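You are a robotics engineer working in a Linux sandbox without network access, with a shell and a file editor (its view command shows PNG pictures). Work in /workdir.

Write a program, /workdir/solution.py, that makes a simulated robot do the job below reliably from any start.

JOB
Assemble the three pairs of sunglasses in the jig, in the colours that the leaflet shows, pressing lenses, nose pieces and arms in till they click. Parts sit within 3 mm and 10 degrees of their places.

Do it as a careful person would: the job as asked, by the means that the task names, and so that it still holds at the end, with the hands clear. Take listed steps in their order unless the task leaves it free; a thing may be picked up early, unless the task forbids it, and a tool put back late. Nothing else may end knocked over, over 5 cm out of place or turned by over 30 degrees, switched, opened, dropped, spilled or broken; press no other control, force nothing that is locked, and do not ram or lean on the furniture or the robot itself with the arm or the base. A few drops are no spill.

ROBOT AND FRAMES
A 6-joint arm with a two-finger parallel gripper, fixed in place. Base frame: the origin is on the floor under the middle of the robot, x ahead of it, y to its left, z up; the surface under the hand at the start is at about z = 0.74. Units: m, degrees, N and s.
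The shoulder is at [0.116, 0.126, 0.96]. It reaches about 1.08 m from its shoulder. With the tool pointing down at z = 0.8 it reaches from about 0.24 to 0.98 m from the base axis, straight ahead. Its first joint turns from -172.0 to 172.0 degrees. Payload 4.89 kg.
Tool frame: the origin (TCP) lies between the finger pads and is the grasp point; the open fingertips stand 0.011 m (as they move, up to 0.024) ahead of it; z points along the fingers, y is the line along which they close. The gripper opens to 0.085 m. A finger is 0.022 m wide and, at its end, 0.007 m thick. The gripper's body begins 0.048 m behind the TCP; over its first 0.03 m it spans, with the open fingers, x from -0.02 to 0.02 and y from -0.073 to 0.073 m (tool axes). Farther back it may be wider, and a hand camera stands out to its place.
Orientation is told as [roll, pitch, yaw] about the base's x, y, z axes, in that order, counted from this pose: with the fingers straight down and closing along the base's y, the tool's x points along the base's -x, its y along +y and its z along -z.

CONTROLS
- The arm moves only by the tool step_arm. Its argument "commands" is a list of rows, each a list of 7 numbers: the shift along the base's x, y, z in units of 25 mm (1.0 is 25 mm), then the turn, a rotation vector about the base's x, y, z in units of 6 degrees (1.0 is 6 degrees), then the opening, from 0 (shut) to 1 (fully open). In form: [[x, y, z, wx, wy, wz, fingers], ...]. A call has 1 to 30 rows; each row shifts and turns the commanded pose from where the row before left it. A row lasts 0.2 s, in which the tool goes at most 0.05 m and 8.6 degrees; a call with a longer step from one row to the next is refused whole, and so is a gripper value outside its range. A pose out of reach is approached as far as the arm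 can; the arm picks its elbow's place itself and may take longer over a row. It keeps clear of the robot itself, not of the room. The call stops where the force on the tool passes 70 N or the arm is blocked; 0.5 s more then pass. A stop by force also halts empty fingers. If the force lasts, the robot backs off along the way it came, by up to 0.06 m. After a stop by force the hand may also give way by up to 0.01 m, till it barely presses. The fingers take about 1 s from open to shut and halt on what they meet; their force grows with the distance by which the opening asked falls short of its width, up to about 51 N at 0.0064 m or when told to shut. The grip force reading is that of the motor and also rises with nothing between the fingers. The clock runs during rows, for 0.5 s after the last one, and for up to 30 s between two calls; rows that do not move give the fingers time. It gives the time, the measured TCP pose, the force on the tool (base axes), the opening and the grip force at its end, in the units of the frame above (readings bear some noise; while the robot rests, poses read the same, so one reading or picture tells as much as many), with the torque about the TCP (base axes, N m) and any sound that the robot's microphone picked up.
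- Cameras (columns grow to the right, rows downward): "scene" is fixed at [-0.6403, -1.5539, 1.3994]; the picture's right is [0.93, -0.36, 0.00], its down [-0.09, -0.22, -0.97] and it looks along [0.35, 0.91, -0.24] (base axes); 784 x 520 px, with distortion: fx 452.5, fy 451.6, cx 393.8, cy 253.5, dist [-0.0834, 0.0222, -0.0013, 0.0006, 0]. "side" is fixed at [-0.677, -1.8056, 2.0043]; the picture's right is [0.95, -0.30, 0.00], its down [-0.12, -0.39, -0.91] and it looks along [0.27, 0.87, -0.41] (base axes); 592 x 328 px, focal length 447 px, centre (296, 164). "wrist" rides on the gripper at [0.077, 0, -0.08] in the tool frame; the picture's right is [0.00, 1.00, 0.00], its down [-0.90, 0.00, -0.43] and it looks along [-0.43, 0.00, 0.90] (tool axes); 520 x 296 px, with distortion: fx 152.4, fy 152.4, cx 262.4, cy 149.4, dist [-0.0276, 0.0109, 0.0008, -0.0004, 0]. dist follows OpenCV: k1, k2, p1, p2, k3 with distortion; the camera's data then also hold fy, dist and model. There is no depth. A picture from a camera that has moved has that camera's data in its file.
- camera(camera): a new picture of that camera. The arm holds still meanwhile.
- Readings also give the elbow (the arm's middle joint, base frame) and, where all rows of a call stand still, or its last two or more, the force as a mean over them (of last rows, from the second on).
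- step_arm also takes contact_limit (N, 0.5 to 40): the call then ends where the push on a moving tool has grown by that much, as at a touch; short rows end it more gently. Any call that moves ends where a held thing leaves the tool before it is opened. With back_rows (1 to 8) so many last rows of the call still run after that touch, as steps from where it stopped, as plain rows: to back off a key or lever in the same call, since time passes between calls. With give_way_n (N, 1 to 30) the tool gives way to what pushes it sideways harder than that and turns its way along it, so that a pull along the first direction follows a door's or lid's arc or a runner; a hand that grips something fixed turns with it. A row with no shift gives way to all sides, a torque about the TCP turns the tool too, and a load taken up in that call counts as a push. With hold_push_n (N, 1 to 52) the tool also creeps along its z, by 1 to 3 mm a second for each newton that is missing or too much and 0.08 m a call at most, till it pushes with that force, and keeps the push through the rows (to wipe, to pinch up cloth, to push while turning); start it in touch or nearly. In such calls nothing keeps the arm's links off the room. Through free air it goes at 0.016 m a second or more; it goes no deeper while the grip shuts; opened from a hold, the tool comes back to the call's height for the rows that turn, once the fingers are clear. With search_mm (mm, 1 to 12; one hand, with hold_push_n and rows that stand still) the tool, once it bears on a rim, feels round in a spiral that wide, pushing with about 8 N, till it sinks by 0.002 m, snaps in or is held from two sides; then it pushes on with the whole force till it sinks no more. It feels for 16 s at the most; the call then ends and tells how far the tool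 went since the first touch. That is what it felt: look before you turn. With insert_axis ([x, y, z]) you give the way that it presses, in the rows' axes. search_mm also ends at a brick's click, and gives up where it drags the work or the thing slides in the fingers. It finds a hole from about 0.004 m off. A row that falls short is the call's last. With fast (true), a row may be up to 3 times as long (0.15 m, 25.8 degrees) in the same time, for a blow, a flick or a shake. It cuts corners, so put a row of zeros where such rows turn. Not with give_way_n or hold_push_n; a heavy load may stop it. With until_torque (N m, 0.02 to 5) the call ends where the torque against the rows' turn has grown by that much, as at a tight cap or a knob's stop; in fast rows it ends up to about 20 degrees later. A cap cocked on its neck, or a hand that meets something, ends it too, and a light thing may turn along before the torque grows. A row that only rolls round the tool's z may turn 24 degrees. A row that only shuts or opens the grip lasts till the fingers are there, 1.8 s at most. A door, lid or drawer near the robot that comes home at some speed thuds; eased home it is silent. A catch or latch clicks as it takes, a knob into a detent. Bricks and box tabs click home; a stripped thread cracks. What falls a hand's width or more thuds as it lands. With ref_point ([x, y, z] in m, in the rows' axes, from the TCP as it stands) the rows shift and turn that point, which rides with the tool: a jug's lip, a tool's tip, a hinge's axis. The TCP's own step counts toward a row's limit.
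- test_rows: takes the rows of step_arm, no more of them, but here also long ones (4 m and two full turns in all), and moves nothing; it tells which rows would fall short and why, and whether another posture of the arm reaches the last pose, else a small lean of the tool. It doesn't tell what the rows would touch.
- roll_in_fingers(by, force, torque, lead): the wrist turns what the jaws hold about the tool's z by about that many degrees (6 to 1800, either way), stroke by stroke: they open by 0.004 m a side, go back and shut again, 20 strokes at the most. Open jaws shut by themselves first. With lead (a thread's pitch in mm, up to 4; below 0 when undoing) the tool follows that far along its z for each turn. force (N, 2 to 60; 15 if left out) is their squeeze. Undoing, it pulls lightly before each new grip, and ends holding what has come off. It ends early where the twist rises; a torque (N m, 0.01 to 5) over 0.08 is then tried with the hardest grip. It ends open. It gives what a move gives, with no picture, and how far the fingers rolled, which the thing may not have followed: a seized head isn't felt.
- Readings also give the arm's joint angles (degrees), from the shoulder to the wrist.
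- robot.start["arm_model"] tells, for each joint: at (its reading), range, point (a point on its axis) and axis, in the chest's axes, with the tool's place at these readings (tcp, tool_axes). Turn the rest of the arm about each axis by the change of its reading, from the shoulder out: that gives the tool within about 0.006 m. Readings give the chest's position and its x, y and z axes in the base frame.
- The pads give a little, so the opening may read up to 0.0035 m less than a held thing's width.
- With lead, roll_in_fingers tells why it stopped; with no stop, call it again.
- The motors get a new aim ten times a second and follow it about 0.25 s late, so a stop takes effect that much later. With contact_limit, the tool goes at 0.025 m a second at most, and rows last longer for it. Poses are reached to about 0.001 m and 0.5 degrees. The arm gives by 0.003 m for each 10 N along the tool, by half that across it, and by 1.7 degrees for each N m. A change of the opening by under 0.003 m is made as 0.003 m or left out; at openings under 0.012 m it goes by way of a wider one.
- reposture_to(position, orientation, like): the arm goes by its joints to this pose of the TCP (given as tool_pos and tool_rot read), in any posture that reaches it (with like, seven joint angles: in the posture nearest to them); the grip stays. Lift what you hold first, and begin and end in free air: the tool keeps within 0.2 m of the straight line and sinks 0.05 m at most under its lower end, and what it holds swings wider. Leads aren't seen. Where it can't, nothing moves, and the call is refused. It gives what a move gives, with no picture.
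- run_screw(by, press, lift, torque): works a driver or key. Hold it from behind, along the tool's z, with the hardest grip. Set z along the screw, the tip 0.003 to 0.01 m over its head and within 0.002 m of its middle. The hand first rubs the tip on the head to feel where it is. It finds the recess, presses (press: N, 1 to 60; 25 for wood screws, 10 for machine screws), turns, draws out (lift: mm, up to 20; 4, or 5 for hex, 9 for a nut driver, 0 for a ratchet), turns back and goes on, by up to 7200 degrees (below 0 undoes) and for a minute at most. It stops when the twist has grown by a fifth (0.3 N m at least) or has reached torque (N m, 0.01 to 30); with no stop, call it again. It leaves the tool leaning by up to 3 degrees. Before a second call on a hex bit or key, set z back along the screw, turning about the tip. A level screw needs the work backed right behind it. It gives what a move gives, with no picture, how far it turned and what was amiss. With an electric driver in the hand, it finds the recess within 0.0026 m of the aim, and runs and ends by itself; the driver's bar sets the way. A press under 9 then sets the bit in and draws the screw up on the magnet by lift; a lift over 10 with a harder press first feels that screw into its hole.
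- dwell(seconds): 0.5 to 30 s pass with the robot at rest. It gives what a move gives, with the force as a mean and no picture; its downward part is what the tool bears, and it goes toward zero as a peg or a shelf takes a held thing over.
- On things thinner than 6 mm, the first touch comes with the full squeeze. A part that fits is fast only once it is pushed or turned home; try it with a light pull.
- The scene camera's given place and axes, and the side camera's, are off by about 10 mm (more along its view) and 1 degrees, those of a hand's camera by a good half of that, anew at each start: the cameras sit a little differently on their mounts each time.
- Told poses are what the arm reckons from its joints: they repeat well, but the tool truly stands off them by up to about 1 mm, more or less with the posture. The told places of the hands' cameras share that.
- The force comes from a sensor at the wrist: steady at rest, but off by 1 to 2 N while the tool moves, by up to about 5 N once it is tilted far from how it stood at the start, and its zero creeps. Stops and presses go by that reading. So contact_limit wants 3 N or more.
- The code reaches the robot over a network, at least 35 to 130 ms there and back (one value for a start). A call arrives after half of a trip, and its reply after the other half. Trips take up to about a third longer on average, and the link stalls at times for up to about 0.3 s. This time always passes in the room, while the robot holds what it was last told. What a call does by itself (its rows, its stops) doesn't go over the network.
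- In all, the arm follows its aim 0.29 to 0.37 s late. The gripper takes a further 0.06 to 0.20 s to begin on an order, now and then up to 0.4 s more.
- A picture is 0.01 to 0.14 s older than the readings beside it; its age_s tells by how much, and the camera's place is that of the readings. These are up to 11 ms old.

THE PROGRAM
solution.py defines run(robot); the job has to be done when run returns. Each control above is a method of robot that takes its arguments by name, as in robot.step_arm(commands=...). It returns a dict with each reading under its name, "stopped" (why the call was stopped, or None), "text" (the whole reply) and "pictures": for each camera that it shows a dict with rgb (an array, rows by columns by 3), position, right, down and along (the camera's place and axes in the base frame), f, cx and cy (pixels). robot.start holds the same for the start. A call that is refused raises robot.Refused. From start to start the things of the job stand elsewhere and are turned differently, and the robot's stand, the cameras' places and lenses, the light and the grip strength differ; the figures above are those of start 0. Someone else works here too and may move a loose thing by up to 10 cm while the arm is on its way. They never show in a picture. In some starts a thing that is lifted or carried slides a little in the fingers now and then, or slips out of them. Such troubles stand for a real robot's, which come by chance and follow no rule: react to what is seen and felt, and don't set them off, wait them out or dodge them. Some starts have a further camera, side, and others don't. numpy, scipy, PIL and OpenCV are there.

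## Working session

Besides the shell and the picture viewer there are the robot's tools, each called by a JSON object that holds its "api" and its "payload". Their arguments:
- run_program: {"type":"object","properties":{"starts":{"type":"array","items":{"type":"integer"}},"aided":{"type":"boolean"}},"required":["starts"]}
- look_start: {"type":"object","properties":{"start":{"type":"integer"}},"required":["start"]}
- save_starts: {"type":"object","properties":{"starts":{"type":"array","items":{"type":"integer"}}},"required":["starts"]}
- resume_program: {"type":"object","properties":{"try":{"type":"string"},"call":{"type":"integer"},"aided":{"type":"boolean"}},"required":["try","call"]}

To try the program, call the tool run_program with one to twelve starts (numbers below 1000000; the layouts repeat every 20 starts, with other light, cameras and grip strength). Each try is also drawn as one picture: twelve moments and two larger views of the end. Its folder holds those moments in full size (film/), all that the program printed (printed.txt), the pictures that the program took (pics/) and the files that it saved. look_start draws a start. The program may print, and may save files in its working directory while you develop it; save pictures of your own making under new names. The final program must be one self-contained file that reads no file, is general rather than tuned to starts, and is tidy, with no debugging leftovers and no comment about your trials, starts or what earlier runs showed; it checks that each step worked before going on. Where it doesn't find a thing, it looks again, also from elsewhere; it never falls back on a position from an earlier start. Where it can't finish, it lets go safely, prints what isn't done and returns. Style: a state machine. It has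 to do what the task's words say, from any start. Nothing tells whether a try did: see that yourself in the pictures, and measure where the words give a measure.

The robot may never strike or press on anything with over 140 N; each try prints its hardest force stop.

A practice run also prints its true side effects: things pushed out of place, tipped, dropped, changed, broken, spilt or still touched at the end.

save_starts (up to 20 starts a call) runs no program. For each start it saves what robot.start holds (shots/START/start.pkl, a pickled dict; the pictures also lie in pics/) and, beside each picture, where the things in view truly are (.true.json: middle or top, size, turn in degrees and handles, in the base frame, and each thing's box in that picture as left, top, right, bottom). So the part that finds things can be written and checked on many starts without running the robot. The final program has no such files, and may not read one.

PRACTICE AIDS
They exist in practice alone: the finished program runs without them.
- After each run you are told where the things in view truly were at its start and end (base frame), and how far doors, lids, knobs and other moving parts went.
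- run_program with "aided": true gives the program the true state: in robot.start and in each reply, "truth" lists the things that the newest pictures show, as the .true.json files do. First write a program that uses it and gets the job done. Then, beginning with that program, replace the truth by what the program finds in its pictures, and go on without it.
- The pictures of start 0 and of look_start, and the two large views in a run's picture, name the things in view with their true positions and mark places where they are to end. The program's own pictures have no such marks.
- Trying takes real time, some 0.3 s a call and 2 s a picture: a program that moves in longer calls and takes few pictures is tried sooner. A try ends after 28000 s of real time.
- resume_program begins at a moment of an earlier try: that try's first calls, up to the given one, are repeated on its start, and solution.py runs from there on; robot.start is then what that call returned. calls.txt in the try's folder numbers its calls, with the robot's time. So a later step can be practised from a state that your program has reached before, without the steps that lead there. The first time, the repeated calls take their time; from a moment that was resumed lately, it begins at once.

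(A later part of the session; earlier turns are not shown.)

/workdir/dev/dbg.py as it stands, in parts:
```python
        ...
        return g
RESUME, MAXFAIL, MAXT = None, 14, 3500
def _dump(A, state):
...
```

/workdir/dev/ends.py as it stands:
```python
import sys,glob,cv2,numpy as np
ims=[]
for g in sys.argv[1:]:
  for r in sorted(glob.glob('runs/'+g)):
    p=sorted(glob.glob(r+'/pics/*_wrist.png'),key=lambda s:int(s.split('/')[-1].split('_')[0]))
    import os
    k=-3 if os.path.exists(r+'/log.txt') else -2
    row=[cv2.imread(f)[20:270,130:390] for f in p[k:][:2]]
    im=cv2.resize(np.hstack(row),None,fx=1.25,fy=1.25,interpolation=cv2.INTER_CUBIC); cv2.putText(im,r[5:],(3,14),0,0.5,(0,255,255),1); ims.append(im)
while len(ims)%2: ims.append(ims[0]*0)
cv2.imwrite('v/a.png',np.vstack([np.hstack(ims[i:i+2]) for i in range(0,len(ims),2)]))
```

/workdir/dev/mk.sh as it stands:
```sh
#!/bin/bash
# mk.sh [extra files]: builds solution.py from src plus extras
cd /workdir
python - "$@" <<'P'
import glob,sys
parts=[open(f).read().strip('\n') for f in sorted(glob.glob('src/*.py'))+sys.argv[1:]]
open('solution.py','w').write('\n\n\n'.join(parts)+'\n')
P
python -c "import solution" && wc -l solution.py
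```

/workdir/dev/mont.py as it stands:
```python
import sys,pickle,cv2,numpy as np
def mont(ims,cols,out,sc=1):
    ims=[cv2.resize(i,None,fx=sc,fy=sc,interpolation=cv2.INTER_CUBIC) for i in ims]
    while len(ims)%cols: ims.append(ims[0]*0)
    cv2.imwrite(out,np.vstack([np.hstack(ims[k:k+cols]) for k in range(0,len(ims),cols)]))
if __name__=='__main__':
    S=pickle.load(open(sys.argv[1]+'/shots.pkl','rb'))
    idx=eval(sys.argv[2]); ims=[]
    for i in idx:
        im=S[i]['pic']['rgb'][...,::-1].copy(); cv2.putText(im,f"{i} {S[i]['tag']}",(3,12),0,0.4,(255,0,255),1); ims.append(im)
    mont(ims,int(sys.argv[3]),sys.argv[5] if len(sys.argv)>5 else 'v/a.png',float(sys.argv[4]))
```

View /workdir/v/a.png

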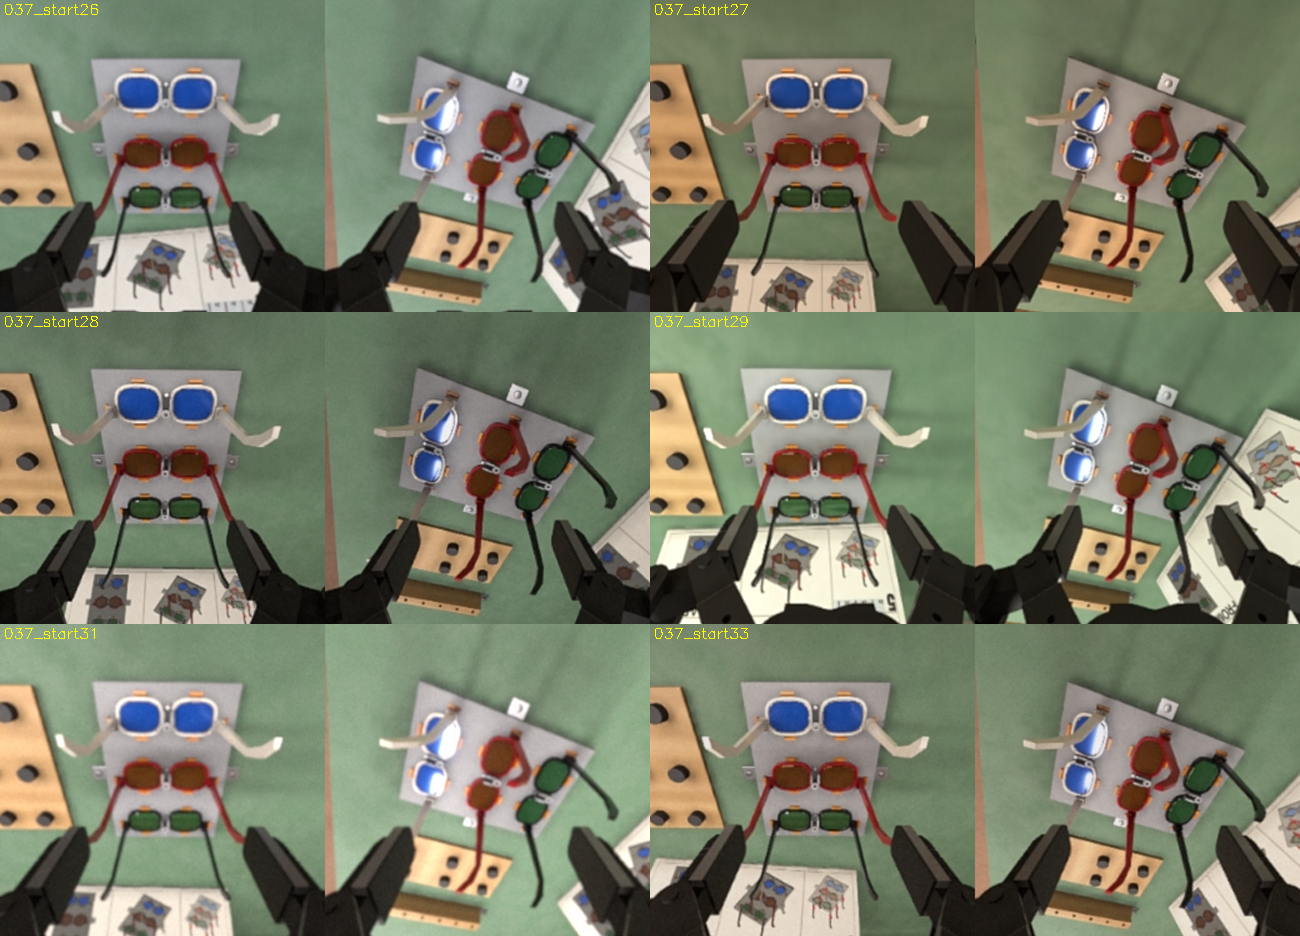

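{"api": "run_program", "payload": {"starts": [104,105,110,112,114,115]}}

```text
start 104: the program ran to its end; ended at 1431 s after 959 calls; force stops 2, the hardest at 70 N; side effects: none; picture: runs/038_start104/film.png
truly, at the start (base frame, m): black frame middle [0.597, 0.203, 0.747], turned -89.0 degrees; red frame middle [0.503, 0.426, 0.747], turned -90.0 degrees; white frame middle [0.677, 0.093, 0.747], turned -87.0 degrees; green lens middle [0.544, -0.268, 0.756], turned -95.0 degrees; green lens middle [0.6, -0.337, 0.763], turned -90.0 degrees; brown lens middle [0.512, -0.337, 0.763], turned -83.0 degrees; brown lens middle [0.69, -0.265, 0.763], turned -92.0 degrees; blue lens middle [0.603, -0.264, 0.763], turned -83.0 degrees; blue lens middle [0.69, -0.344, 0.763], turned -86.0 degrees; nose piece middle [0.411, -0.047, 0.745], turned -59.0 degrees; black arm middle [0.66, -0.461, 0.814], turned 0.0 degrees; black arm middle [0.54, -0.461, 0.814], turned 0.0 degrees; red arm middle [0.5, -0.461, 0.814], turned 0.0 degrees; red arm middle [0.62, -0.461, 0.814], turned 0.0 degrees; white arm middle [0.58, -0.461, 0.814], turned 0.0 degrees; white arm middle [0.7, -0.461, 0.814], turned 0.0 degrees
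truly, at the end (base frame, m): black frame middle [0.69, -0.07, 0.757], turned -91.0 degrees; red frame middle [0.605, -0.071, 0.757], turned -90.0 degrees; white frame middle [0.52, -0.071, 0.757], turned -90.0 degrees; green lens middle [0.689, -0.104, 0.754], turned -91.0 degrees; green lens middle [0.691, -0.036, 0.754], turned -90.0 degrees; brown lens middle [0.605, -0.037, 0.754], turned -90.0 degrees; brown lens middle [0.605, -0.105, 0.754], turned -90.0 degrees; blue lens middle [0.519, -0.105, 0.754], turned -89.0 degrees; blue lens middle [0.52, -0.037, 0.754], turned -88.0 degrees; nose piece middle [0.608, -0.071, 0.76], turned -90.0 degrees; nose piece middle [0.522, -0.071, 0.76], turned -88.0 degrees; nose piece middle [0.693, -0.07, 0.76], turned -91.0 degrees; black arm middle [0.689, -0.137, 0.823], turned -91.0 degrees; black arm middle [0.691, -0.004, 0.823], turned -90.0 degrees; red arm middle [0.605, -0.004, 0.823], turned -89.0 degrees; red arm middle [0.605, -0.138, 0.823], turned -89.0 degrees
All three pairs are assembled.

start 105: the program ran to its end; ended at 1609 s after 1139 calls; force stops 0; side effects: none; picture: runs/038_start105/film.png
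truly, at the start (base frame, m): black frame middle [0.683, 0.015, 0.747], turned 19.0 degrees; red frame middle [0.518, 0.094, 0.747], turned -84.0 degrees; white frame middle [0.663, 0.339, 0.747], turned -137.0 degrees; green lens middle [0.612, -0.321, 0.763], turned -92.0 degrees; green lens middle [0.705, -0.395, 0.763], turned -86.0 degrees; brown lens middle [0.647, -0.395, 0.749], turned -98.0 degrees; brown lens middle [0.792, -0.311, 0.762], turned -82.0 degrees; blue lens middle [0.696, -0.314, 0.763], turned -87.0 degrees; blue lens middle [0.781, -0.392, 0.763], turned -98.0 degrees; nose piece middle [0.725, 0.183, 0.745], turned -45.0 degrees; nose piece middle [0.714, 0.137, 0.745], turned -130.0 degrees; nose piece middle [0.821, -0.001, 0.745], turned -43.0 degrees; black arm middle [0.76, -0.511, 0.814], turned 0.0 degrees; black arm middle [0.64, -0.511, 0.814], turned 0.0 degrees; red arm middle [0.6, -0.511, 0.814], turned 0.0 degrees; red arm middle [0.72, -0.511, 0.814], turned 0.0 degrees
truly, at the end (base frame, m): black frame middle [0.79, -0.121, 0.757], turned -90.0 degrees; red frame middle [0.705, -0.121, 0.757], turned -90.0 degrees; white frame middle [0.62, -0.121, 0.757], turned -89.0 degrees; green lens middle [0.79, -0.087, 0.754], turned -90.0 degrees; green lens middle [0.79, -0.155, 0.754], turned -89.0 degrees; brown lens middle [0.705, -0.087, 0.754], turned -88.0 degrees; brown lens middle [0.705, -0.155, 0.754], turned -91.0 degrees; blue lens middle [0.62, -0.087, 0.754], turned -92.0 degrees; blue lens middle [0.621, -0.155, 0.754], turned -87.0 degrees; nose piece middle [0.623, -0.121, 0.76], turned -89.0 degrees; nose piece middle [0.708, -0.121, 0.76], turned -90.0 degrees; nose piece middle [0.793, -0.121, 0.76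], turned -89.0 degrees; black arm middle [0.79, -0.188, 0.823], turned -89.0 degrees; black arm middle [0.79, -0.054, 0.823], turned -89.0 degrees; red arm middle [0.705, -0.054, 0.823], turned -90.0 degrees; red arm middle [0.705, -0.188, 0.823], turned -89.0 degrees
read_leaflet: the leaflet's colours can't be told apart
black arm of pair 3: a move was stopped: stopped in row 4: the held thing left the tool; the commanded pose is now the measured one
All three pairs are assembled.

start 110: the program ran to its end; ended at 1983 s after 1320 calls; force stops 1, the hardest at 70 N; side effects: none; picture: runs/038_start110/film.png
truly, at the start (base frame, m): black frame middle [0.77, 0.223, 0.747], turned -179.0 degrees; red frame middle [0.54, 0.039, 0.747], turned -150.0 degrees; white frame middle [0.714, 0.069, 0.747], turned 175.0 degrees; green lens middle [0.557, -0.364, 0.763], turned -84.0 degrees; green lens middle [0.655, -0.442, 0.763], turned -89.0 degrees; brown lens middle [0.595, -0.448, 0.749], turned -98.0 degrees; brown lens middle [0.735, -0.372, 0.763], turned -90.0 degrees; blue lens middle [0.649, -0.374, 0.763], turned -95.0 degrees; blue lens middle [0.735, -0.437, 0.763], turned -90.0 degrees; nose piece middle [0.612, 0.213, 0.745], turned -114.0 degrees; nose piece middle [0.515, 0.146, 0.745], turned 45.0 degrees; black arm middle [0.71, -0.561, 0.814], turned 0.0 degrees; black arm middle [0.59, -0.561, 0.814], turned 0.0 degrees; red arm middle [0.55, -0.561, 0.814], turned 0.0 degrees; red arm middle [0.67, -0.561, 0.814], turned 0.0 degrees; white arm middle [0.63, -0.561, 0.814], turned 0.0 degrees
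truly, at the end (base frame, m): black frame middle [0.739, -0.171, 0.757], turned -90.0 degrees; red frame middle [0.655, -0.169, 0.757], turned -90.0 degrees; white frame middle [0.57, -0.169, 0.757], turned -91.0 degrees; green lens middle [0.739, -0.137, 0.754], turned -90.0 degrees; green lens middle [0.739, -0.205, 0.754], turned -92.0 degrees; brown lens middle [0.655, -0.135, 0.754], turned -91.0 degrees; brown lens middle [0.655, -0.203, 0.754], turned -90.0 degrees; blue lens middle [0.569, -0.203, 0.754], turned -91.0 degrees; blue lens middle [0.57, -0.135, 0.754], turned -91.0 degrees; nose piece middle [0.658, -0.169, 0.76], turned -90.0 degrees; nose piece middle [0.573, -0.169, 0.76], turned -91.0 degrees; nose piece middle [0.742, -0.17, 0.76], turned -92.0 degrees; black arm middle [0.739, -0.237, 0.823], turned -90.0 degrees; black arm middle [0.739, -0.104, 0.823], turned -90.0 degrees; red arm middle [0.655, -0.103, 0.823], turned -90.0 degrees; red arm middle [0.655, -0.236, 0.823], turned -90.0 degrees
black frame of pair 3: a move was stopped: stopped in row 2: the held thing left the tool; the commanded pose is now the measured one
nose piece of pair 2: it slipped out of the fingers
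nose piece of pair 1: there is no room to grip it
nose piece of pair 1: there is no room to grip it
nose piece of pair 1: it is no longer where it was
nose piece of pair 1: there is no room to grip it
nose piece of pair 1: there is no room to grip it
nose piece of pair 1: it is no longer where it was
nose piece of pair 1: there is no room to grip it
nose piece of pair 1: there is no room to grip it
nose piece of pair 1: it is no longer where it was
red arm of pair 2: a move was stopped: stopped in row 14: the held thing left the tool; the commanded pose is now the measured one
All three pairs are assembled.

start 112: the program ran to its end; ended at 1321 s after 869 calls; force stops 1, the hardest at 70 N; side effects: none; picture: runs/038_start112/film.png
truly, at the start (base frame, m): black frame middle [0.744, 0.279, 0.747], turned 94.0 degrees; red frame middle [0.613, 0.208, 0.747], turned -54.0 degrees; white frame middle [0.905, 0.173, 0.747], turned -161.0 degrees; green lens middle [0.61, -0.317, 0.763], turned -93.0 degrees; green lens middle [0.7, -0.388, 0.763], turned -90.0 degrees; brown lens middle [0.617, -0.394, 0.763], turned -94.0 degrees; brown lens middle [0.785, -0.323, 0.763], turned -90.0 degrees; blue lens middle [0.7, -0.323, 0.763], turned -90.0 degrees; blue lens middle [0.778, -0.399, 0.763], turned -86.0 degrees; nose piece middle [0.619, 0.018, 0.745], turned -92.0 degrees; nose piece middle [0.721, 0.025, 0.745], turned -152.0 degrees; black arm middle [0.76, -0.511, 0.814], turned 0.0 degrees; black arm middle [0.64, -0.511, 0.814], turned 0.0 degrees; red arm middle [0.6, -0.511, 0.814], turned 0.0 degrees; red arm middle [0.72, -0.511, 0.814], turned 0.0 degrees; white arm middle [0.68, -0.511, 0.814], turned 0.0 degrees
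truly, at the end (base frame, m): black frame middle [0.79, -0.121, 0.757], turned -90.0 degrees; red frame middle [0.704, -0.121, 0.757], turned -90.0 degrees; white frame middle [0.619, -0.121, 0.757], turned -90.0 degrees; green lens middle [0.79, -0.087, 0.754], turned -90.0 degrees; green lens middle [0.79, -0.155, 0.754], turned -92.0 degrees; brown lens middle [0.704, -0.087, 0.754], turned -88.0 degrees; brown lens middle [0.704, -0.155, 0.754], turned -90.0 degrees; blue lens middle [0.619, -0.087, 0.754], turned -90.0 degrees; blue lens middle [0.62, -0.155, 0.754], turned -90.0 degrees; nose piece middle [0.622, -0.121, 0.76], turned -91.0 degrees; nose piece middle [0.707, -0.121, 0.76], turned -90.0 degrees; nose piece middle [0.793, -0.121, 0.76], turned -89.0 degrees; black arm middle [0.79, -0.188, 0.823], turned -90.0 degrees; black arm middle [0.79, -0.054, 0.823], turned -90.0 degrees; red arm middle [0.704, -0.054, 0.823], turned -89.0 degrees; red arm middle [0.704, -0.188, 0.823], turned -90.0 degrees
All three pairs are assembled.

start 114: the program ran to its end; ended at 1458 s after 948 calls; force stops 0; side effects: none; picture: runs/038_start114/film.png
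truly, at the start (base frame, m): black frame middle [0.586, 0.478, 0.747], turned -155.0 degrees; red frame middle [0.828, 0.28, 0.747], turned -18.0 degrees; white frame middle [0.593, 0.146, 0.747], turned 76.0 degrees; green lens middle [0.615, -0.223, 0.763], turned -90.0 degrees; green lens middle [0.675, -0.298, 0.757], turned -89.0 degrees; brown lens middle [0.615, -0.288, 0.763], turned -90.0 degrees; brown lens middle [0.779, -0.213, 0.763], turned -87.0 degrees; blue lens middle [0.695, -0.223, 0.763], turned -80.0 degrees; blue lens middle [0.753, -0.297, 0.749], turned -86.0 degrees; nose piece middle [0.853, 0.086, 0.745], turned 29.0 degrees; nose piece middle [0.543, 0.362, 0.745], turned 107.0 degrees; nose piece middle [0.513, 0.072, 0.745], turned 82.0 degrees; black arm middle [0.76, -0.411, 0.814], turned 0.0 degrees; black arm middle [0.64, -0.411, 0.814], turned 0.0 degrees; red arm middle [0.6, -0.411, 0.814], turned 0.0 degrees; red arm middle [0.72, -0.411, 0.814], turned 0.0 degrees
truly, at the end (base frame, m): black frame middle [0.79, -0.02, 0.757], turned -90.0 degrees; red frame middle [0.705, -0.02, 0.757], turned -90.0 degrees; white frame middle [0.62, -0.019, 0.757], turned -90.0 degrees; green lens middle [0.789, 0.014, 0.754], turned -90.0 degrees; green lens middle [0.79, -0.054, 0.754], turned -90.0 degrees; brown lens middle [0.705, -0.054, 0.754], turned -89.0 degrees; brown lens middle [0.705, 0.014, 0.754], turned -90.0 degrees; blue lens middle [0.62, -0.053, 0.754], turned -91.0 degrees; blue lens middle [0.62, 0.015, 0.754], turned -89.0 degrees; nose piece middle [0.792, -0.02, 0.76], turned -90.0 degrees; nose piece middle [0.623, -0.019, 0.76], turned -91.0 degrees; nose piece middle [0.708, -0.02, 0.76], turned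 -90.0 degrees; black arm middle [0.79, -0.087, 0.823], turned -91.0 degrees; black arm middle [0.789, 0.047, 0.823], turned -90.0 degrees; red arm middle [0.705, 0.047, 0.823], turned -90.0 degrees; red arm middle [0.705, -0.087, 0.823], turned -90.0 degrees
All three pairs are assembled.

start 115: the program ran to its end; ended at 2945 s after 1859 calls; force stops 0; side effects: none; picture: runs/038_start115/film.png
truly, at the start (base frame, m): black frame middle [0.596, 0.123, 0.747], turned 178.0 degrees; red frame middle [0.642, 0.503, 0.747], turned -135.0 degrees; white frame middle [0.793, 0.223, 0.747], turned -109.0 degrees; green lens middle [0.515, -0.222, 0.763], turned -90.0 degrees; green lens middle [0.576, -0.297, 0.757], turned -90.0 degrees; brown lens middle [0.515, -0.296, 0.763], turned -80.0 degrees; brown lens middle [0.685, -0.222, 0.763], turned -90.0 degrees; blue lens middle [0.596, -0.219, 0.763], turned -96.0 degrees; blue lens middle [0.685, -0.287, 0.763], turned -90.0 degrees; nose piece middle [0.549, 0.271, 0.745], turned -28.0 degrees; nose piece middle [0.62, 0.321, 0.745], turned 114.0 degrees; nose piece middle [0.414, 0.174, 0.745], turned -158.0 degrees; black arm middle [0.66, -0.411, 0.814], turned 0.0 degrees; black arm middle [0.54, -0.411, 0.814], turned 0.0 degrees; red arm middle [0.5, -0.411, 0.814], turned 0.0 degrees; red arm middle [0.62, -0.411, 0.814], turned 0.0 degrees
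truly, at the end (base frame, m): black frame middle [0.69, -0.019, 0.757], turned -90.0 degrees; red frame middle [0.605, -0.021, 0.757], turned -90.0 degrees; white frame middle [0.52, -0.02, 0.757], turned -91.0 degrees; green lens middle [0.69, 0.015, 0.754], turned -91.0 degrees; green lens middle [0.69, -0.053, 0.754], turned -89.0 degrees; brown lens middle [0.605, 0.013, 0.754], turned -90.0 degrees; brown lens middle [0.605, -0.055, 0.754], turned -90.0 degrees; blue lens middle [0.519, -0.054, 0.754], turned -90.0 degrees; blue lens middle [0.521, 0.014, 0.754], turned -90.0 degrees; nose piece middle [0.693, -0.019, 0.76], turned -90.0 degrees; nose piece middle [0.572, -0.02, 0.755], turned 56.0 degrees; black arm middle [0.69, -0.086, 0.823], turned -90.0 degrees; black arm middle [0.69, 0.047, 0.823], turned -90.0 degrees; red arm middle [0.605, 0.046, 0.823], turned -90.0 degrees; red arm middle [0.605, -0.087, 0.823], turned -90.0 degrees; white arm middle [0.521, 0.046, 0.823], turned -91.0 degrees
nose piece of pair 2: it slipped out of the fingers
nose piece of pair 2: it is not to be found
nose piece of pair 2: it slipped out of the fingers
nose piece of pair 2: there is no room to grip it
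nose piece of pair 2: it is no longer where it was
nose piece of pair 2: there is no room to grip it
nose piece of pair 2: there is no room to grip it
nose piece of pair 2: there is no room to grip it
nose piece of pair 2: there is no room to grip it
nose piece of pair 2: the fingers met something on the way in
nose piece of pair 2: it slipped out of the fingers
nose piece of pair 1: there is no room to grip it
nose piece of pair 1: there is no room to grip it
nose piece of pair 1: it is no longer where it was
nose piece of pair 1: it is no longer where it was
Not done: nose piece of pair 2, nose piece of pair 1
```

```bash
cd /workdir && python dev/ends.py '038*' && head -5 runs/038_start115/calls.txt && cat runs/038_start115/pics/$(ls runs/038_start115/pics | grep json | sed -n 30p) && cat dev/show.py dev/load.py && cat dev/x5.py
```

```text
1 1.5 s step_arm
2 2.4 s step_arm
3 2.5 s camera
4 3.8 s step_arm
5 9.3 s step_arm
{"position": [0.6873, 0.2483, 0.8789], "right": [1.0, 0.0017, 0.0003], "down": [0.0012, -0.8355, 0.5495], "along": [0.0011, -0.5495, -0.8355], "f": 152.4, "cx": 262.4, "cy": 149.4, "fy": 152.4, "dist": [-0.0276, 0.0109, 0.0008, -0.0004, 0], "model": "radial", "age_s": 0.049}from load import *
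V=vs(sys.argv[1]); idx=eval(sys.argv[2]); ims=[bgr(V[i]) for i in idx]
if len(sys.argv)>5:
    x0,x1,y0,y1=eval(sys.argv[5]); ims=[im[y0:y1,x0:x1] for im in ims]
mont(ims,int(sys.argv[3]),'v/a.png',float(sys.argv[4]))
import glob,pickle,sys,time
import numpy as np
np.set_printoptions(precision=2,suppress=True,linewidth=170)
for _f in sorted(glob.glob('/workdir/src/*.py')): exec(compile(open(_f).read(),_f,'exec'))
from mont import mont
def tool_of(s):
    T=np.eye(4);T[:3,:3]=s['R'];T[:3,3]=s['p']*1000;return T
def views_of(run,corr=np.eye(4),tag=None):
    return [View(s['pic'],tool_of(s),s['opening']*1000,corr) for s in pickle.load(open(f'/workdir/runs/{run}/shots.pkl','rb')) if tag is None or s['tag']==tag]
def desc(T): return f"{T[:3,3]} yaw {yaw_of(T):.1f} tilt {tilt_of(T):.1f}"
def overlay(view,items,size=300,half=None):
    uv=[view.project(apply(p,s.edges_from(apply(inverse(p),view.pose[:3,3]))[0])) for s,p in items]
    a=np.vstack(uv); c=(a.min(0)+a.max(0))/2; half=half or np.ptp(a,axis=0).max()/2+8; k=size/2/half
    rgb=view.rgb*(0.6+0.4*view.free[...,None])+(1-view.free[...,None])*np.array([0,0,40])
    im=cv2.warpAffine(rgb[...,::-1].clip(0,255).astype(np.uint8),np.array([[k,0,size/2-k*c[0]],[0,k,size/2-k*c[1]]]),(size,size),flags=cv2.INTER_CUBIC)
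    for u,col in zip(uv,itertools.cycle([(255,0,255),(0,255,255),(255,255,0)])):
        for q in np.round((u-c)*k+size/2).astype(int):
            if 0<=q[0]<size and 0<=q[1]<size: im[q[1],q[0]]=col
    return im
def shots(run):
    run=glob.glob(f'/workdir/runs/{run}')[0]; out=[]
    for name in sorted(glob.glob(run+'/shots*.pk')):
        with open(name,'rb') as f:
            while True:
                try: out.append(pickle.load(f))
                except EOFError: break
    return out
def vs(run,corr=None,tag=None):
    out=[]
    for n,s in enumerate(shots(run)):
        if tag is None or s['tag']==tag:
            v=View(s['pic'],tool_of(s),s['opening']*1000,s['corr'] if corr is None else corr); v.truth=s['truth']; v.tag=s['tag'].replace('/_view',''); v.n=n; out.append(v)
    return out
def bgr(v,txt=None):
    im=v.rgb[...,::-1].clip(0,255).astype(np.uint8).copy(); cv2.putText(im,txt or f"{v.n} {v.tag}",(3,12),0,0.4,(255,0,255),1); return im
def R(s): return f'01[123]_start{s}'
def things(V):
    T={}
    for v in V:
        for t in v.truth or []: T[t['name'],tuple(t['centre'])]=dict(t,c=np.array(t['centre'])*1000)
    return list(T.values())
def states(run):
    out=[]
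    with open(glob.glob(f'/workdir/runs/{run}')[0]+'/states.pk','rb') as f:
        while True:
            try: out.append(pickle.load(f))
            except EOFError: return out
class FakeRobot:
    class Refused(Exception): pass
    def __init__(s,n): s.start=pickle.load(open(f'/workdir/shots/{n%20}/start.pkl','rb'))
    def test_rows(s,**k): return dict(text='')
def machine(run,call):
    d=[d for d in states(run) if d['call']==call][-1]
    A=Assembly(FakeRobot(int(run.split('start')[1])))
    vars(A).update(d['own']); vars(A.bench).update(d['bench']); vars(A.hand).update(d['hand'])
    P = A.bench.parts = [_part(p) for p in d['parts']]
    A.tasks = [Task(**dict(t, kind=KINDS[t['kind']], fitted=_fitted(t, P, A.bench))) for t in d['tasks']]
    A.frames = {k: P[i] for k, i in d['frames'].items()}
    A.part = None if d['part'] is None else P[d['part']]; A.task = None if d['task'] is None else A.tasks[d['task']]
    A.grip = d['grip'] and Grip(**d['grip']); return A
def _part(p):
    p = dict(p, kind=KINDS[p['kind']])
    if 'colour' in p: p['shade'] = np.array(p['kind'].palette.get(p.pop('colour'), (1, 1, 1)))
    p.pop('sure', 0)
    return Part(**p)
def _fitted(t, P, b):
    return min((p for p in P if p.kind is KINDS[t['kind']]), key=lambda p: apart(p.pose, b.jig @ NESTS[t['nest']] @ t['seat'])) if t['done'] else None
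RESUME = ('033_start15', 488)
def _run5(A):
    _begin(A); _run(A, A.plan, until=['check']); A.hand.view('end')
Assembly.run = _run5
MAXFAIL = 6
```

View /workdir/v/a.png

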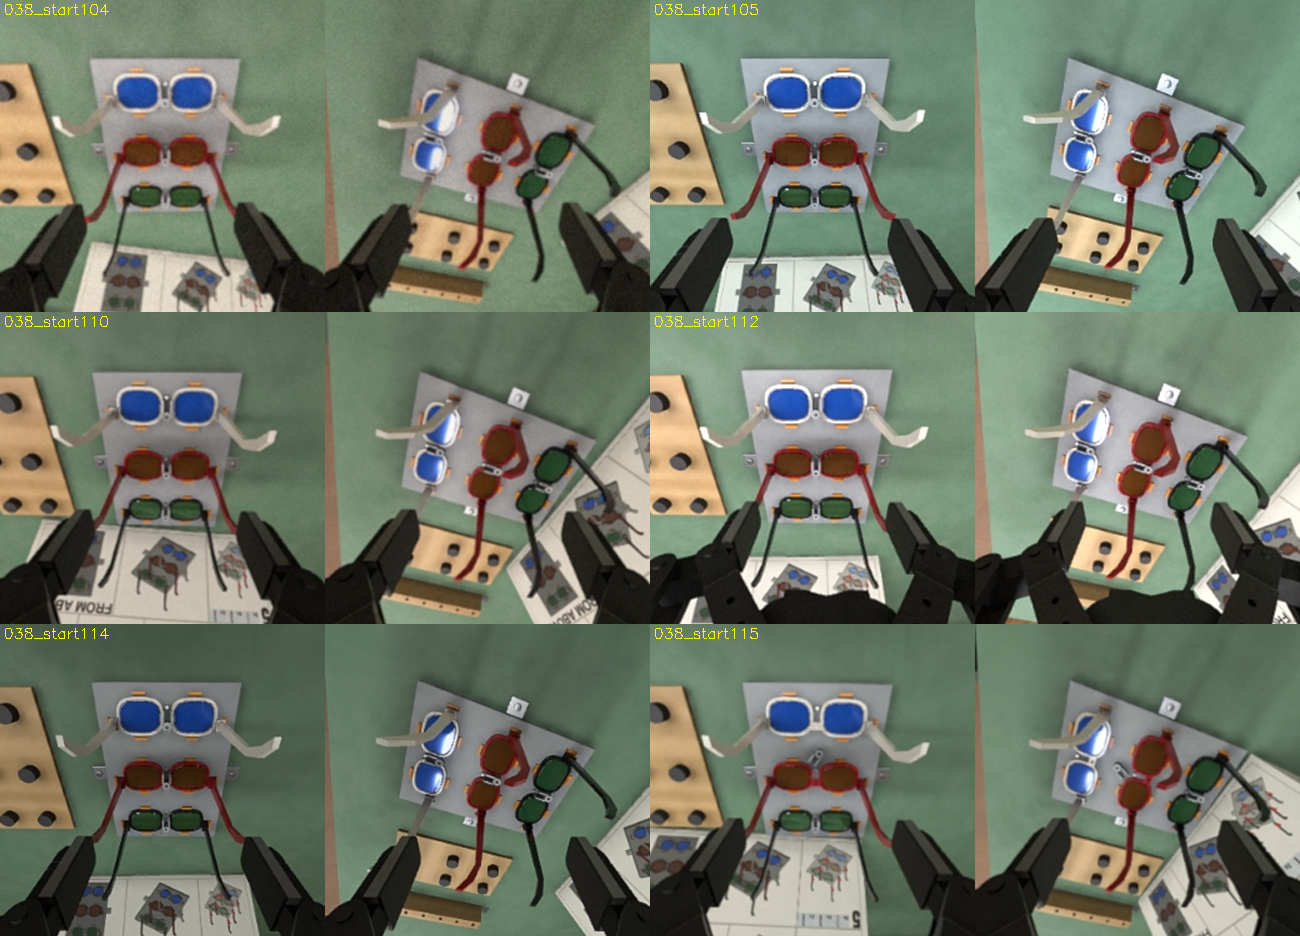

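```bash
cd /workdir && cp solution.py dev/clean_v1.py && sed -i 's/RESUME, MAXFAIL, MAXT = None, 14, 3500/RESUME, MAXFAIL, MAXT = None, 20, 3500/' dev/dbg.py && dev/mk.sh dev/dbg.py && python - <<'EOF'
import glob,json,numpy as np
r='runs/038_start115'
t={int(l.split()[0]):l.split()[1] for l in open(r+'/calls.txt')}
for f in sorted(glob.glob(r+'/pics/*_wrist.json'),key=lambda s:int(s.split('/')[-1].split('_')[0])):
    n=int(f.split('/')[-1].split('_')[0]); j=json.load(open(f)); p=np.array(j['position']); a=np.array(j['along']); s=p+a*(0.745-p[2])/a[2]
    if n>480: print(n,t.get(n),np.round(s[:2]*1000).astype(int),end=' | ')
EOF
```

```text
2011 solution.py
494 715.8 [ 578 -293] | 497 721.9 [ 579 -299] | 500 728.3 [ 579 -295] | 504 731.8 [ 567 -293] | 517 751.6 [ 682 -217] | 520 758.4 [ 693 -223] | 523 760.5 [ 687 -220] | 526 764.2 [ 686 -217] | 534 772.9 [690 -37] | 543 780.9 [690 -45] | 558 802.8 [545 273] | 561 809.1 [552 276] | 564 817.0 [549 275] | 567 820.1 [543 261] | 572 830.8 [544 261] | 575 835.0 [682 -21] | 599 867.1 [616 324] | 602 872.4 [623 326] | 605 879.1 [620 326] | 608 883.1 [604 315] | 613 890.2 [604 315] | 623 910.6 [611 -12] | 626 916.4 [605 -16] | 629 920.1 [721   9] | 632 930.6 [719   1] | 635 934.5 [721   6] | 638 937.6 [547 -46] | 641 940.9 [547 -51] | 644 951.5 [545 -45] | 648 960.2 [620  23] | 651 969.2 [723   8] | 654 974.5 [721   1] | 657 977.4 [720   8] | 660 984.4 [ 621 -156] | 662 993.9 [450  24] | 664 995.5 [600 183] | 666 1004.4 [600 177] | 668 1005.7 [603 186] | 670 1009.0 [ 450 -155] | 672 1011.1 [621 204] | 674 1016.5 [451 204] | 677 1020.2 [791 205] | 680 1024.4 [ 619 -335] | 683 1029.1 [ 448 -336] | 687 1033.1 [909 204] | 690 1037.9 [621 383] | 693 1042.4 [451 384] | 695 1045.4 [791 383] | 699 1050.1 [ 620 -516] | 704 1059.1 [907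 383] | 708 1062.9 [ 451 -517] | 711 1067.1 [ 788 -517] | 715 1073.8 [617 557] | 719 1079.1 [ 905 -517] | 723 1082.9 [446 557] | 725 1088.2 [787 557] | 728 1091.9 [907 558] | 731 1095.6 [625  28] | 734 1100.2 [620  23] | 737 1103.3 [719  15] | 740 1108.0 [718   5] | 743 1111.7 [717  14] | 746 1116.6 [524 -15] | 749 1120.3 [521 -23] | 752 1126.0 [520 -14] | 755 1129.8 [ 624 -152] | 758 1135.0 [ 620 -156] | 761 1138.7 [454  27] | 764 1145.7 [450  23] | 768 1149.4 [514 -15] | 771 1154.3 [511 -24] | 774 1157.9 [510 -14] | 777 1162.0 [ 454 -152] | 780 1165.8 [ 450 -156] | 783 1170.6 [624 210] | 786 1174.3 [620 203] | 789 1182.5 [576  81] | 792 1186.2 [576  76] | 795 1194.5 [574  83] | 798 1197.0 [454 207] | 801 1200.0 [449 204] | 804 1206.7 [793 208] | 807 1210.3 [790 203] | 811 1218.4 [ 624 -333] | 814 1222.4 [ 618 -337] | 817 1230.5 [ 454 -333] | 820 1233.7 [ 448 -337] | 823 1245.9 [913 208] | 826 1248.4 [907 204] | 829 1257.9 [624 388] | 832 1260.2 [620 384] | 835 1265.0 [454 388] | 838 1266.8 [449 383] | 841 1270.3 [794 387] | 844 1272.2 [790 383] | 849 1280.2 [ 623 -512] | 852 1283.9 [ 619 -516] | 856 1288.3 [908 387] | 859 1293.0 [905 383] | 863 1298.5 [ 453 -511] | 866 1304.8 [ 449 -516] | 869 1306.7 [ 793 -512] | 872 1311.4 [ 787 -516] | 876 1317.5 [612 557] | 879 1322.0 [616 557] | 884 1328.0 [ 907 -514] | 887 1333.8 [ 906 -516] | 891 1340.9 [443 556] | 894 1346.4 [446 556] | 897 1350.3 [780 555] | 900 1354.8 [786 556] | 903 1357.9 [901 555] | 906 1363.5 [906 556] | 910 1367.8 [603 -19] | 913 1373.5 [608 -24] | 916 1377.2 [732 -21] | 919 1382.4 [736 -17] | 922 1385.8 [733 -18] | 925 1390.3 [713 -55] | 928 1393.4 [719 -57] | 931 1398.2 [714 -56] | 935 1404.7 [621  16] | 938 1407.3 [591 -37] | 941 1416.4 [599 -41] | 944 1419.7 [591 -41] | 947 1425.2 [ 621 -164] | 949 1427.5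 [451  16] | 951 1433.9 [601 176] | 953 1437.5 [609 175] | 955 1445.4 [599 179] | 958 1454.0 [523  60] | 961 1457.9 [534  51] | 964 1462.5 [522  52] | 967 1465.5 [ 451 -164] | 970 1469.2 [536 -63] | 973 1473.4 [545 -66] | 976 1477.5 [535 -65] | 979 1483.8 [622 196] | 981 1486.9 [452 196] | 985 1497.5 [411 169] | 988 1507.4 [411 176] | 991 1511.7 [410 174] | 994 1519.7 [792 196] | 998 1527.1 [ 621 -344] | 1000 1529.1 [ 451 -344] | 1004 1537.3 [914 194] | 1006 1538.2 [622 375] | 1008 1544.2 [451 376] | 1010 1547.8 [792 376] | 1014 1551.5 [ 622 -524] | 1018 1556.7 [911 370] | 1022 1564.0 [ 451 -525] | 1026 1568.2 [ 465 -411] | 1029 1571.1 [ 464 -401] | 1032 1577.0 [ 462 -405] | 1036 1581.6 [ 791 -525] | 1039 1584.7 [ 731 -411] | 1042 1590.1 [ 728 -403] | 1045 1596.8 [ 727 -404] | 1049 1602.0 [621 556] | 1053 1608.2 [ 905 -515] | 1057 1612.2 [451 555] | 1060 1619.1 [790 553] | 1063 1628.6 [910 543] | 1066 1635.3 [617  22] | 1070 1639.3 [621  17] | 1073 1643.3 [714  11] | 1076 1646.7 [721  10] | 1079 1649.6 [716  11] | 1082 1653.6 [ 616 -158] | 1085 1656.7 [ 621 -163] | 1088 1660.4 [ 715 -205] | 1091 1664.1 [ 718 -205] | 1094 1668.8 [ 714 -204] | 1097 1671.8 [410 169] | 1100 1677.0 [410 177] | 1103 1681.7 [410 175] | 1106 1684.5 [411 184] | 1111 1694.2 [411 184] | 1119 1703.1 [ 716 -197] | 1122 1710.9 [ 720 -195] | 1126 1721.3 [ 724 -204] | 1130 1724.7 [ 714 -231] | 1133 1727.6 [ 717 -226] | 1136 1732.1 [ 716 -228] | 1139 1735.9 [ 717 -228] | 1142 1740.5 [ 721 -229] | 1145 1744.0 [ 718 -227] | 1150 1750.7 [ 716 -229] | 1153 1754.0 [ 714 -233] | 1156 1756.9 [ 716 -240] | 1159 1764.2 [ 719 -237] | 1162 1769.0 [ 717 -238] | 1165 1771.9 [ 716 -271] | 1168 1775.8 [ 717 -264] | 1171 1779.1 [ 716 -267] | 1174 1785.9 [ 719 -203] | 1177 1795.6 [ 717 -195] | 1180 1797.9 [ 717 -197] | 1183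 1803.6 [ 717 -195] | 1187 1809.2 [ 720 -192] | 1190 1812.2 [ 724 -200] | 1193 1817.5 [ 717 -233] | 1196 1820.8 [ 721 -234] | 1199 1825.4 [ 718 -234] | 1202 1828.5 [ 716 -196] | 1205 1834.0 [ 718 -200] | 1208 1838.5 [ 715 -230] | 1211 1841.6 [ 717 -225] | 1214 1849.5 [ 716 -228] | 1217 1854.0 [ 716 -225] | 1220 1858.5 [ 719 -223] | 1223 1860.4 [ 718 -224] | 1226 1866.1 [ 717 -201] | 1229 1871.3 [ 717 -193] | 1232 1873.8 [ 717 -196] | 1235 1881.3 [ 716 -227] | 1238 1890.1 [ 719 -225] | 1241 1894.1 [ 723 -233] | 1246 1902.4 [ 717 -196] | 1249 1905.5 [ 718 -202] | 1252 1910.1 [ 715 -251] | 1255 1918.0 [ 717 -245] | 1258 1922.3 [ 715 -246] | 1261 1926.5 [ 621 -163] | 1264 1931.0 [581 -25] | 1267 1934.1 [589 -28] | 1270 1940.1 [580 -29] | 1273 1947.8 [586 -30] | 1276 1952.0 [580 -34] | 1279 1960.5 [584 -27] | 1282 1964.2 [564 -17] | 1289 1975.5 [572 -12] | 1292 1978.0 [571 -17] | 1295 1985.5 [570 -10] | 1298 1994.3 [578 -35] | 1311 2013.1 [566 -13] | 1314 2019.6 [572 -14] | 1317 2024.5 [565 -13] | 1320 2032.1 [564 -17] | 1329 2044.9 [629 198] | 1332 2051.0 [626 194] | 1335 2057.4 [628 200] | 1338 2062.3 [615 191] | 1350 2082.3 [628 200] | 1353 2087.0 [626 196] | 1356 2093.3 [625 202] | 1359 2098.2 [610 193] | 1372 2118.3 [622 307] | 1375 2123.0 [626 306] | 1378 2130.7 [621 306] | 1381 2134.9 [615 313] | 1393 2155.1 [627 198] | 1396 2158.4 [626 195] | 1399 2166.2 [629 199] | 1402 2170.3 [616 192] | 1414 2189.7 [627 200] | 1417 2195.6 [627 195] | 1420 2199.0 [625 201] | 1423 2201.9 [615 193] | 1436 2223.5 [627 199] | 1439 2226.7 [627 195] | 1442 2233.6 [625 200] | 1445 2237.6 [610 191] | 1457 2257.6 [621 306] | 1460 2265.3 [627 306] | 1463 2269.5 [621 305] | 1466 2277.9 [615 310] | 1478 2294.3 [627 197] | 1481 2302.4 [625 194] | 1484 2306.5 [628 200] | 1487 2314.8 [ 716 -195] |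 1490 2318.9 [ 720 -192] | 1493 2323.4 [ 717 -193] | 1496 2326.5 [ 717 -223] | 1499 2332.5 [ 717 -215] | 1503 2341.6 [ 716 -218] | 1508 2352.6 [ 717 -194] | 1511 2356.3 [ 719 -192] | 1514 2360.8 [ 725 -199] | 1519 2368.4 [622 193] | 1522 2375.0 [627 194] | 1525 2379.8 [624 194] | 1528 2387.3 [614 192] | 1540 2404.5 [623 199] | 1543 2410.2 [628 199] | 1546 2414.9 [622 199] | 1549 2422.8 [617 192] | 1561 2441.4 [628 198] | 1564 2447.7 [626 195] | 1567 2452.4 [629 200] | 1570 2459.8 [616 193] | 1583 2476.6 [628 200] | 1586 2484.4 [627 195] | 1589 2488.5 [625 201] | 1592 2496.7 [616 191] | 1604 2512.9 [623 200] | 1607 2520.8 [628 200] | 1610 2525.0 [621 199] | 1613 2533.2 [616 190] | 1625 2550.8 [628 199] | 1628 2558.7 [625 194] | 1631 2563.0 [628 200] | 1634 2570.9 [607 191] | 1647 2588.4 [628 307] | 1650 2595.7 [627 302] | 1653 2604.2 [626 308] | 1656 2608.2 [616 313] | 1668 2637.9 [623 200] | 1671 2644.1 [628 199] | 1674 2647.2 [622 199] | 1677 2651.8 [617 191] | 1689 2664.5 [629 197] | 1692 2669.8 [627 193] | 1695 2678.2 [629 199] | 1698 2686.5 [616 189] | 1710 2706.4 [628 200] | 1713 2709.1 [627 195] | 1716 2711.8 [626 201] | 1719 2714.5 [609 191] | 1732 2730.3 [ 511 -435] | 1734 2738.6 [ 493 -437] | 1746 2762.4 [ 556 -146] | 1749 2767.1 [641  49] | 1765 2792.1 [ 552 -436] | 1767 2794.5 [ 532 -438] | 1779 2816.7 [ 556 -147] | 1782 2822.1 [727  48] | 1805 2865.7 [ 591 -436] | 1807 2866.8 [ 572 -438] | 1819 2880.6 [ 558 -146] | 1822 2883.5 [556  48] | 1836 2914.9 [ 631 -436] | 1838 2920.0 [ 612 -438] | 1850 2932.3 [ 557 -146] | 1853 2935.8 [641 -86] | 1868 None [ 672 -436] | 1870 None [ 653 -438] | 1882 None [ 558 -146] | 1886 None [726 -86] | 1902 None [ 712 -438] | 1904 None [ 693 -438] | 1916 None [ 556 -147] | 1919 None [554 -86] | 1932 None [620 -17] | 1934 None [611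 -34] | 
```

{"api": "run_program", "payload": {"starts": [115,110], "aided": true}}

```text
start 115: the program ran to its end; ended at 1328 s after 895 calls; force stops 0; side effects: none; picture: runs/039_start115/film.png
truly, at the start (base frame, m): black frame middle [0.596, 0.123, 0.747], turned 178.0 degrees; red frame middle [0.642, 0.503, 0.747], turned -135.0 degrees; white frame middle [0.793, 0.223, 0.747], turned -109.0 degrees; green lens middle [0.515, -0.222, 0.763], turned -90.0 degrees; green lens middle [0.576, -0.297, 0.757], turned -90.0 degrees; brown lens middle [0.515, -0.296, 0.763], turned -80.0 degrees; brown lens middle [0.685, -0.222, 0.763], turned -90.0 degrees; blue lens middle [0.596, -0.219, 0.763], turned -96.0 degrees; blue lens middle [0.685, -0.287, 0.763], turned -90.0 degrees; nose piece middle [0.549, 0.271, 0.745], turned -28.0 degrees; nose piece middle [0.62, 0.321, 0.745], turned 114.0 degrees; nose piece middle [0.414, 0.174, 0.745], turned -158.0 degrees; black arm middle [0.66, -0.411, 0.814], turned 0.0 degrees; black arm middle [0.54, -0.411, 0.814], turned 0.0 degrees; red arm middle [0.5, -0.411, 0.814], turned 0.0 degrees; red arm middle [0.62, -0.411, 0.814], turned 0.0 degrees
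truly, at the end (base frame, m): black frame middle [0.69, -0.02, 0.757], turned -89.0 degrees; red frame middle [0.605, -0.02, 0.757], turned -91.0 degrees; white frame middle [0.52, -0.02, 0.757], turned -89.0 degrees; green lens middle [0.689, 0.014, 0.754], turned -89.0 degrees; green lens middle [0.69, -0.054, 0.754], turned -89.0 degrees; brown lens middle [0.605, 0.014, 0.754], turned -89.0 degrees; brown lens middle [0.604, -0.054, 0.754], turned -92.0 degrees; blue lens middle [0.52, -0.054, 0.754], turned -89.0 degrees; blue lens middle [0.52, 0.014, 0.754], turned -90.0 degrees; nose piece middle [0.693, -0.02, 0.76], turned -89.0 degrees; nose piece middle [0.608, -0.02, 0.76], turned -91.0 degrees; nose piece middle [0.523, -0.02, 0.76], turned -89.0 degrees; black arm middle [0.691, -0.087, 0.823], turned -89.0 degrees; black arm middle [0.689, 0.047, 0.823], turned -90.0 degrees; red arm middle [0.605, 0.047, 0.823], turned -90.0 degrees; red arm middle [0.604, -0.087, 0.823], turned -90.0 degrees
All three pairs are assembled.

start 110: the program ran to its end; ended at 3682 s after 2287 calls; force stops 2, the hardest at 70 N; side effects: none; picture: runs/039_start110/film.png
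truly, at the start (base frame, m): black frame middle [0.77, 0.223, 0.747], turned -179.0 degrees; red frame middle [0.54, 0.039, 0.747], turned -150.0 degrees; white frame middle [0.714, 0.069, 0.747], turned 175.0 degrees; green lens middle [0.557, -0.364, 0.763], turned -84.0 degrees; green lens middle [0.655, -0.442, 0.763], turned -89.0 degrees; brown lens middle [0.595, -0.448, 0.749], turned -98.0 degrees; brown lens middle [0.735, -0.372, 0.763], turned -90.0 degrees; blue lens middle [0.649, -0.374, 0.763], turned -95.0 degrees; blue lens middle [0.735, -0.437, 0.763], turned -90.0 degrees; nose piece middle [0.612, 0.213, 0.745], turned -114.0 degrees; nose piece middle [0.515, 0.146, 0.745], turned 45.0 degrees; black arm middle [0.71, -0.561, 0.814], turned 0.0 degrees; black arm middle [0.59, -0.561, 0.814], turned 0.0 degrees; red arm middle [0.55, -0.561, 0.814], turned 0.0 degrees; red arm middle [0.67, -0.561, 0.814], turned 0.0 degrees; white arm middle [0.63, -0.561, 0.814], turned 0.0 degrees
truly, at the end (base frame, m): black frame middle [0.74, -0.169, 0.757], turned -90.0 degrees; red frame middle [0.655, -0.169, 0.757], turned -90.0 degrees; white frame middle [0.57, -0.17, 0.757], turned -90.0 degrees; brown lens middle [0.655, -0.203, 0.754], turned -90.0 degrees; blue lens middle [0.57, -0.204, 0.754], turned -91.0 degrees; blue lens middle [0.57, -0.136, 0.754], turned -92.0 degrees; black arm middle [0.71, -0.561, 0.814], turned 0.0 degrees; black arm middle [0.52, -0.539, 0.742], turned 148.0 degrees; red arm middle [0.655, -0.103, 0.823], turned -90.0 degrees; red arm middle [0.67, -0.561, 0.814], turned 0.0 degrees; white arm middle [0.63, -0.561, 0.814], turned 0.0 degrees
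nose piece of pair 1: there is no room to grip it
nose piece of pair 1: there is no room to grip it
980s locate nose piece of pair 1: it is no longer where it was
nose piece of pair 1: there is no room to grip it
1042s locate nose piece of pair 1: it is no longer where it was
1079s locate nose piece of pair 1: it is no longer where it was
nose piece of pair 1: there is no room to grip it
1129s locate nose piece of pair 1: it is no longer where it was
1165s locate nose piece of pair 1: it is no longer where it was
nose piece of pair 1: there is no room to grip it
nose piece of pair 1: there is no room to grip it
nose piece of pair 1: there is no room to grip it
nose piece of pair 1: there is no room to grip it
nose piece of pair 1: there is no room to grip it
1288s locate nose piece of pair 1: it is no longer where it was
nose piece of pair 1: there is no room to grip it
1406s gauge black arm of pair 3: a move was stopped: stopped in row 7: the held thing left the tool; th
```

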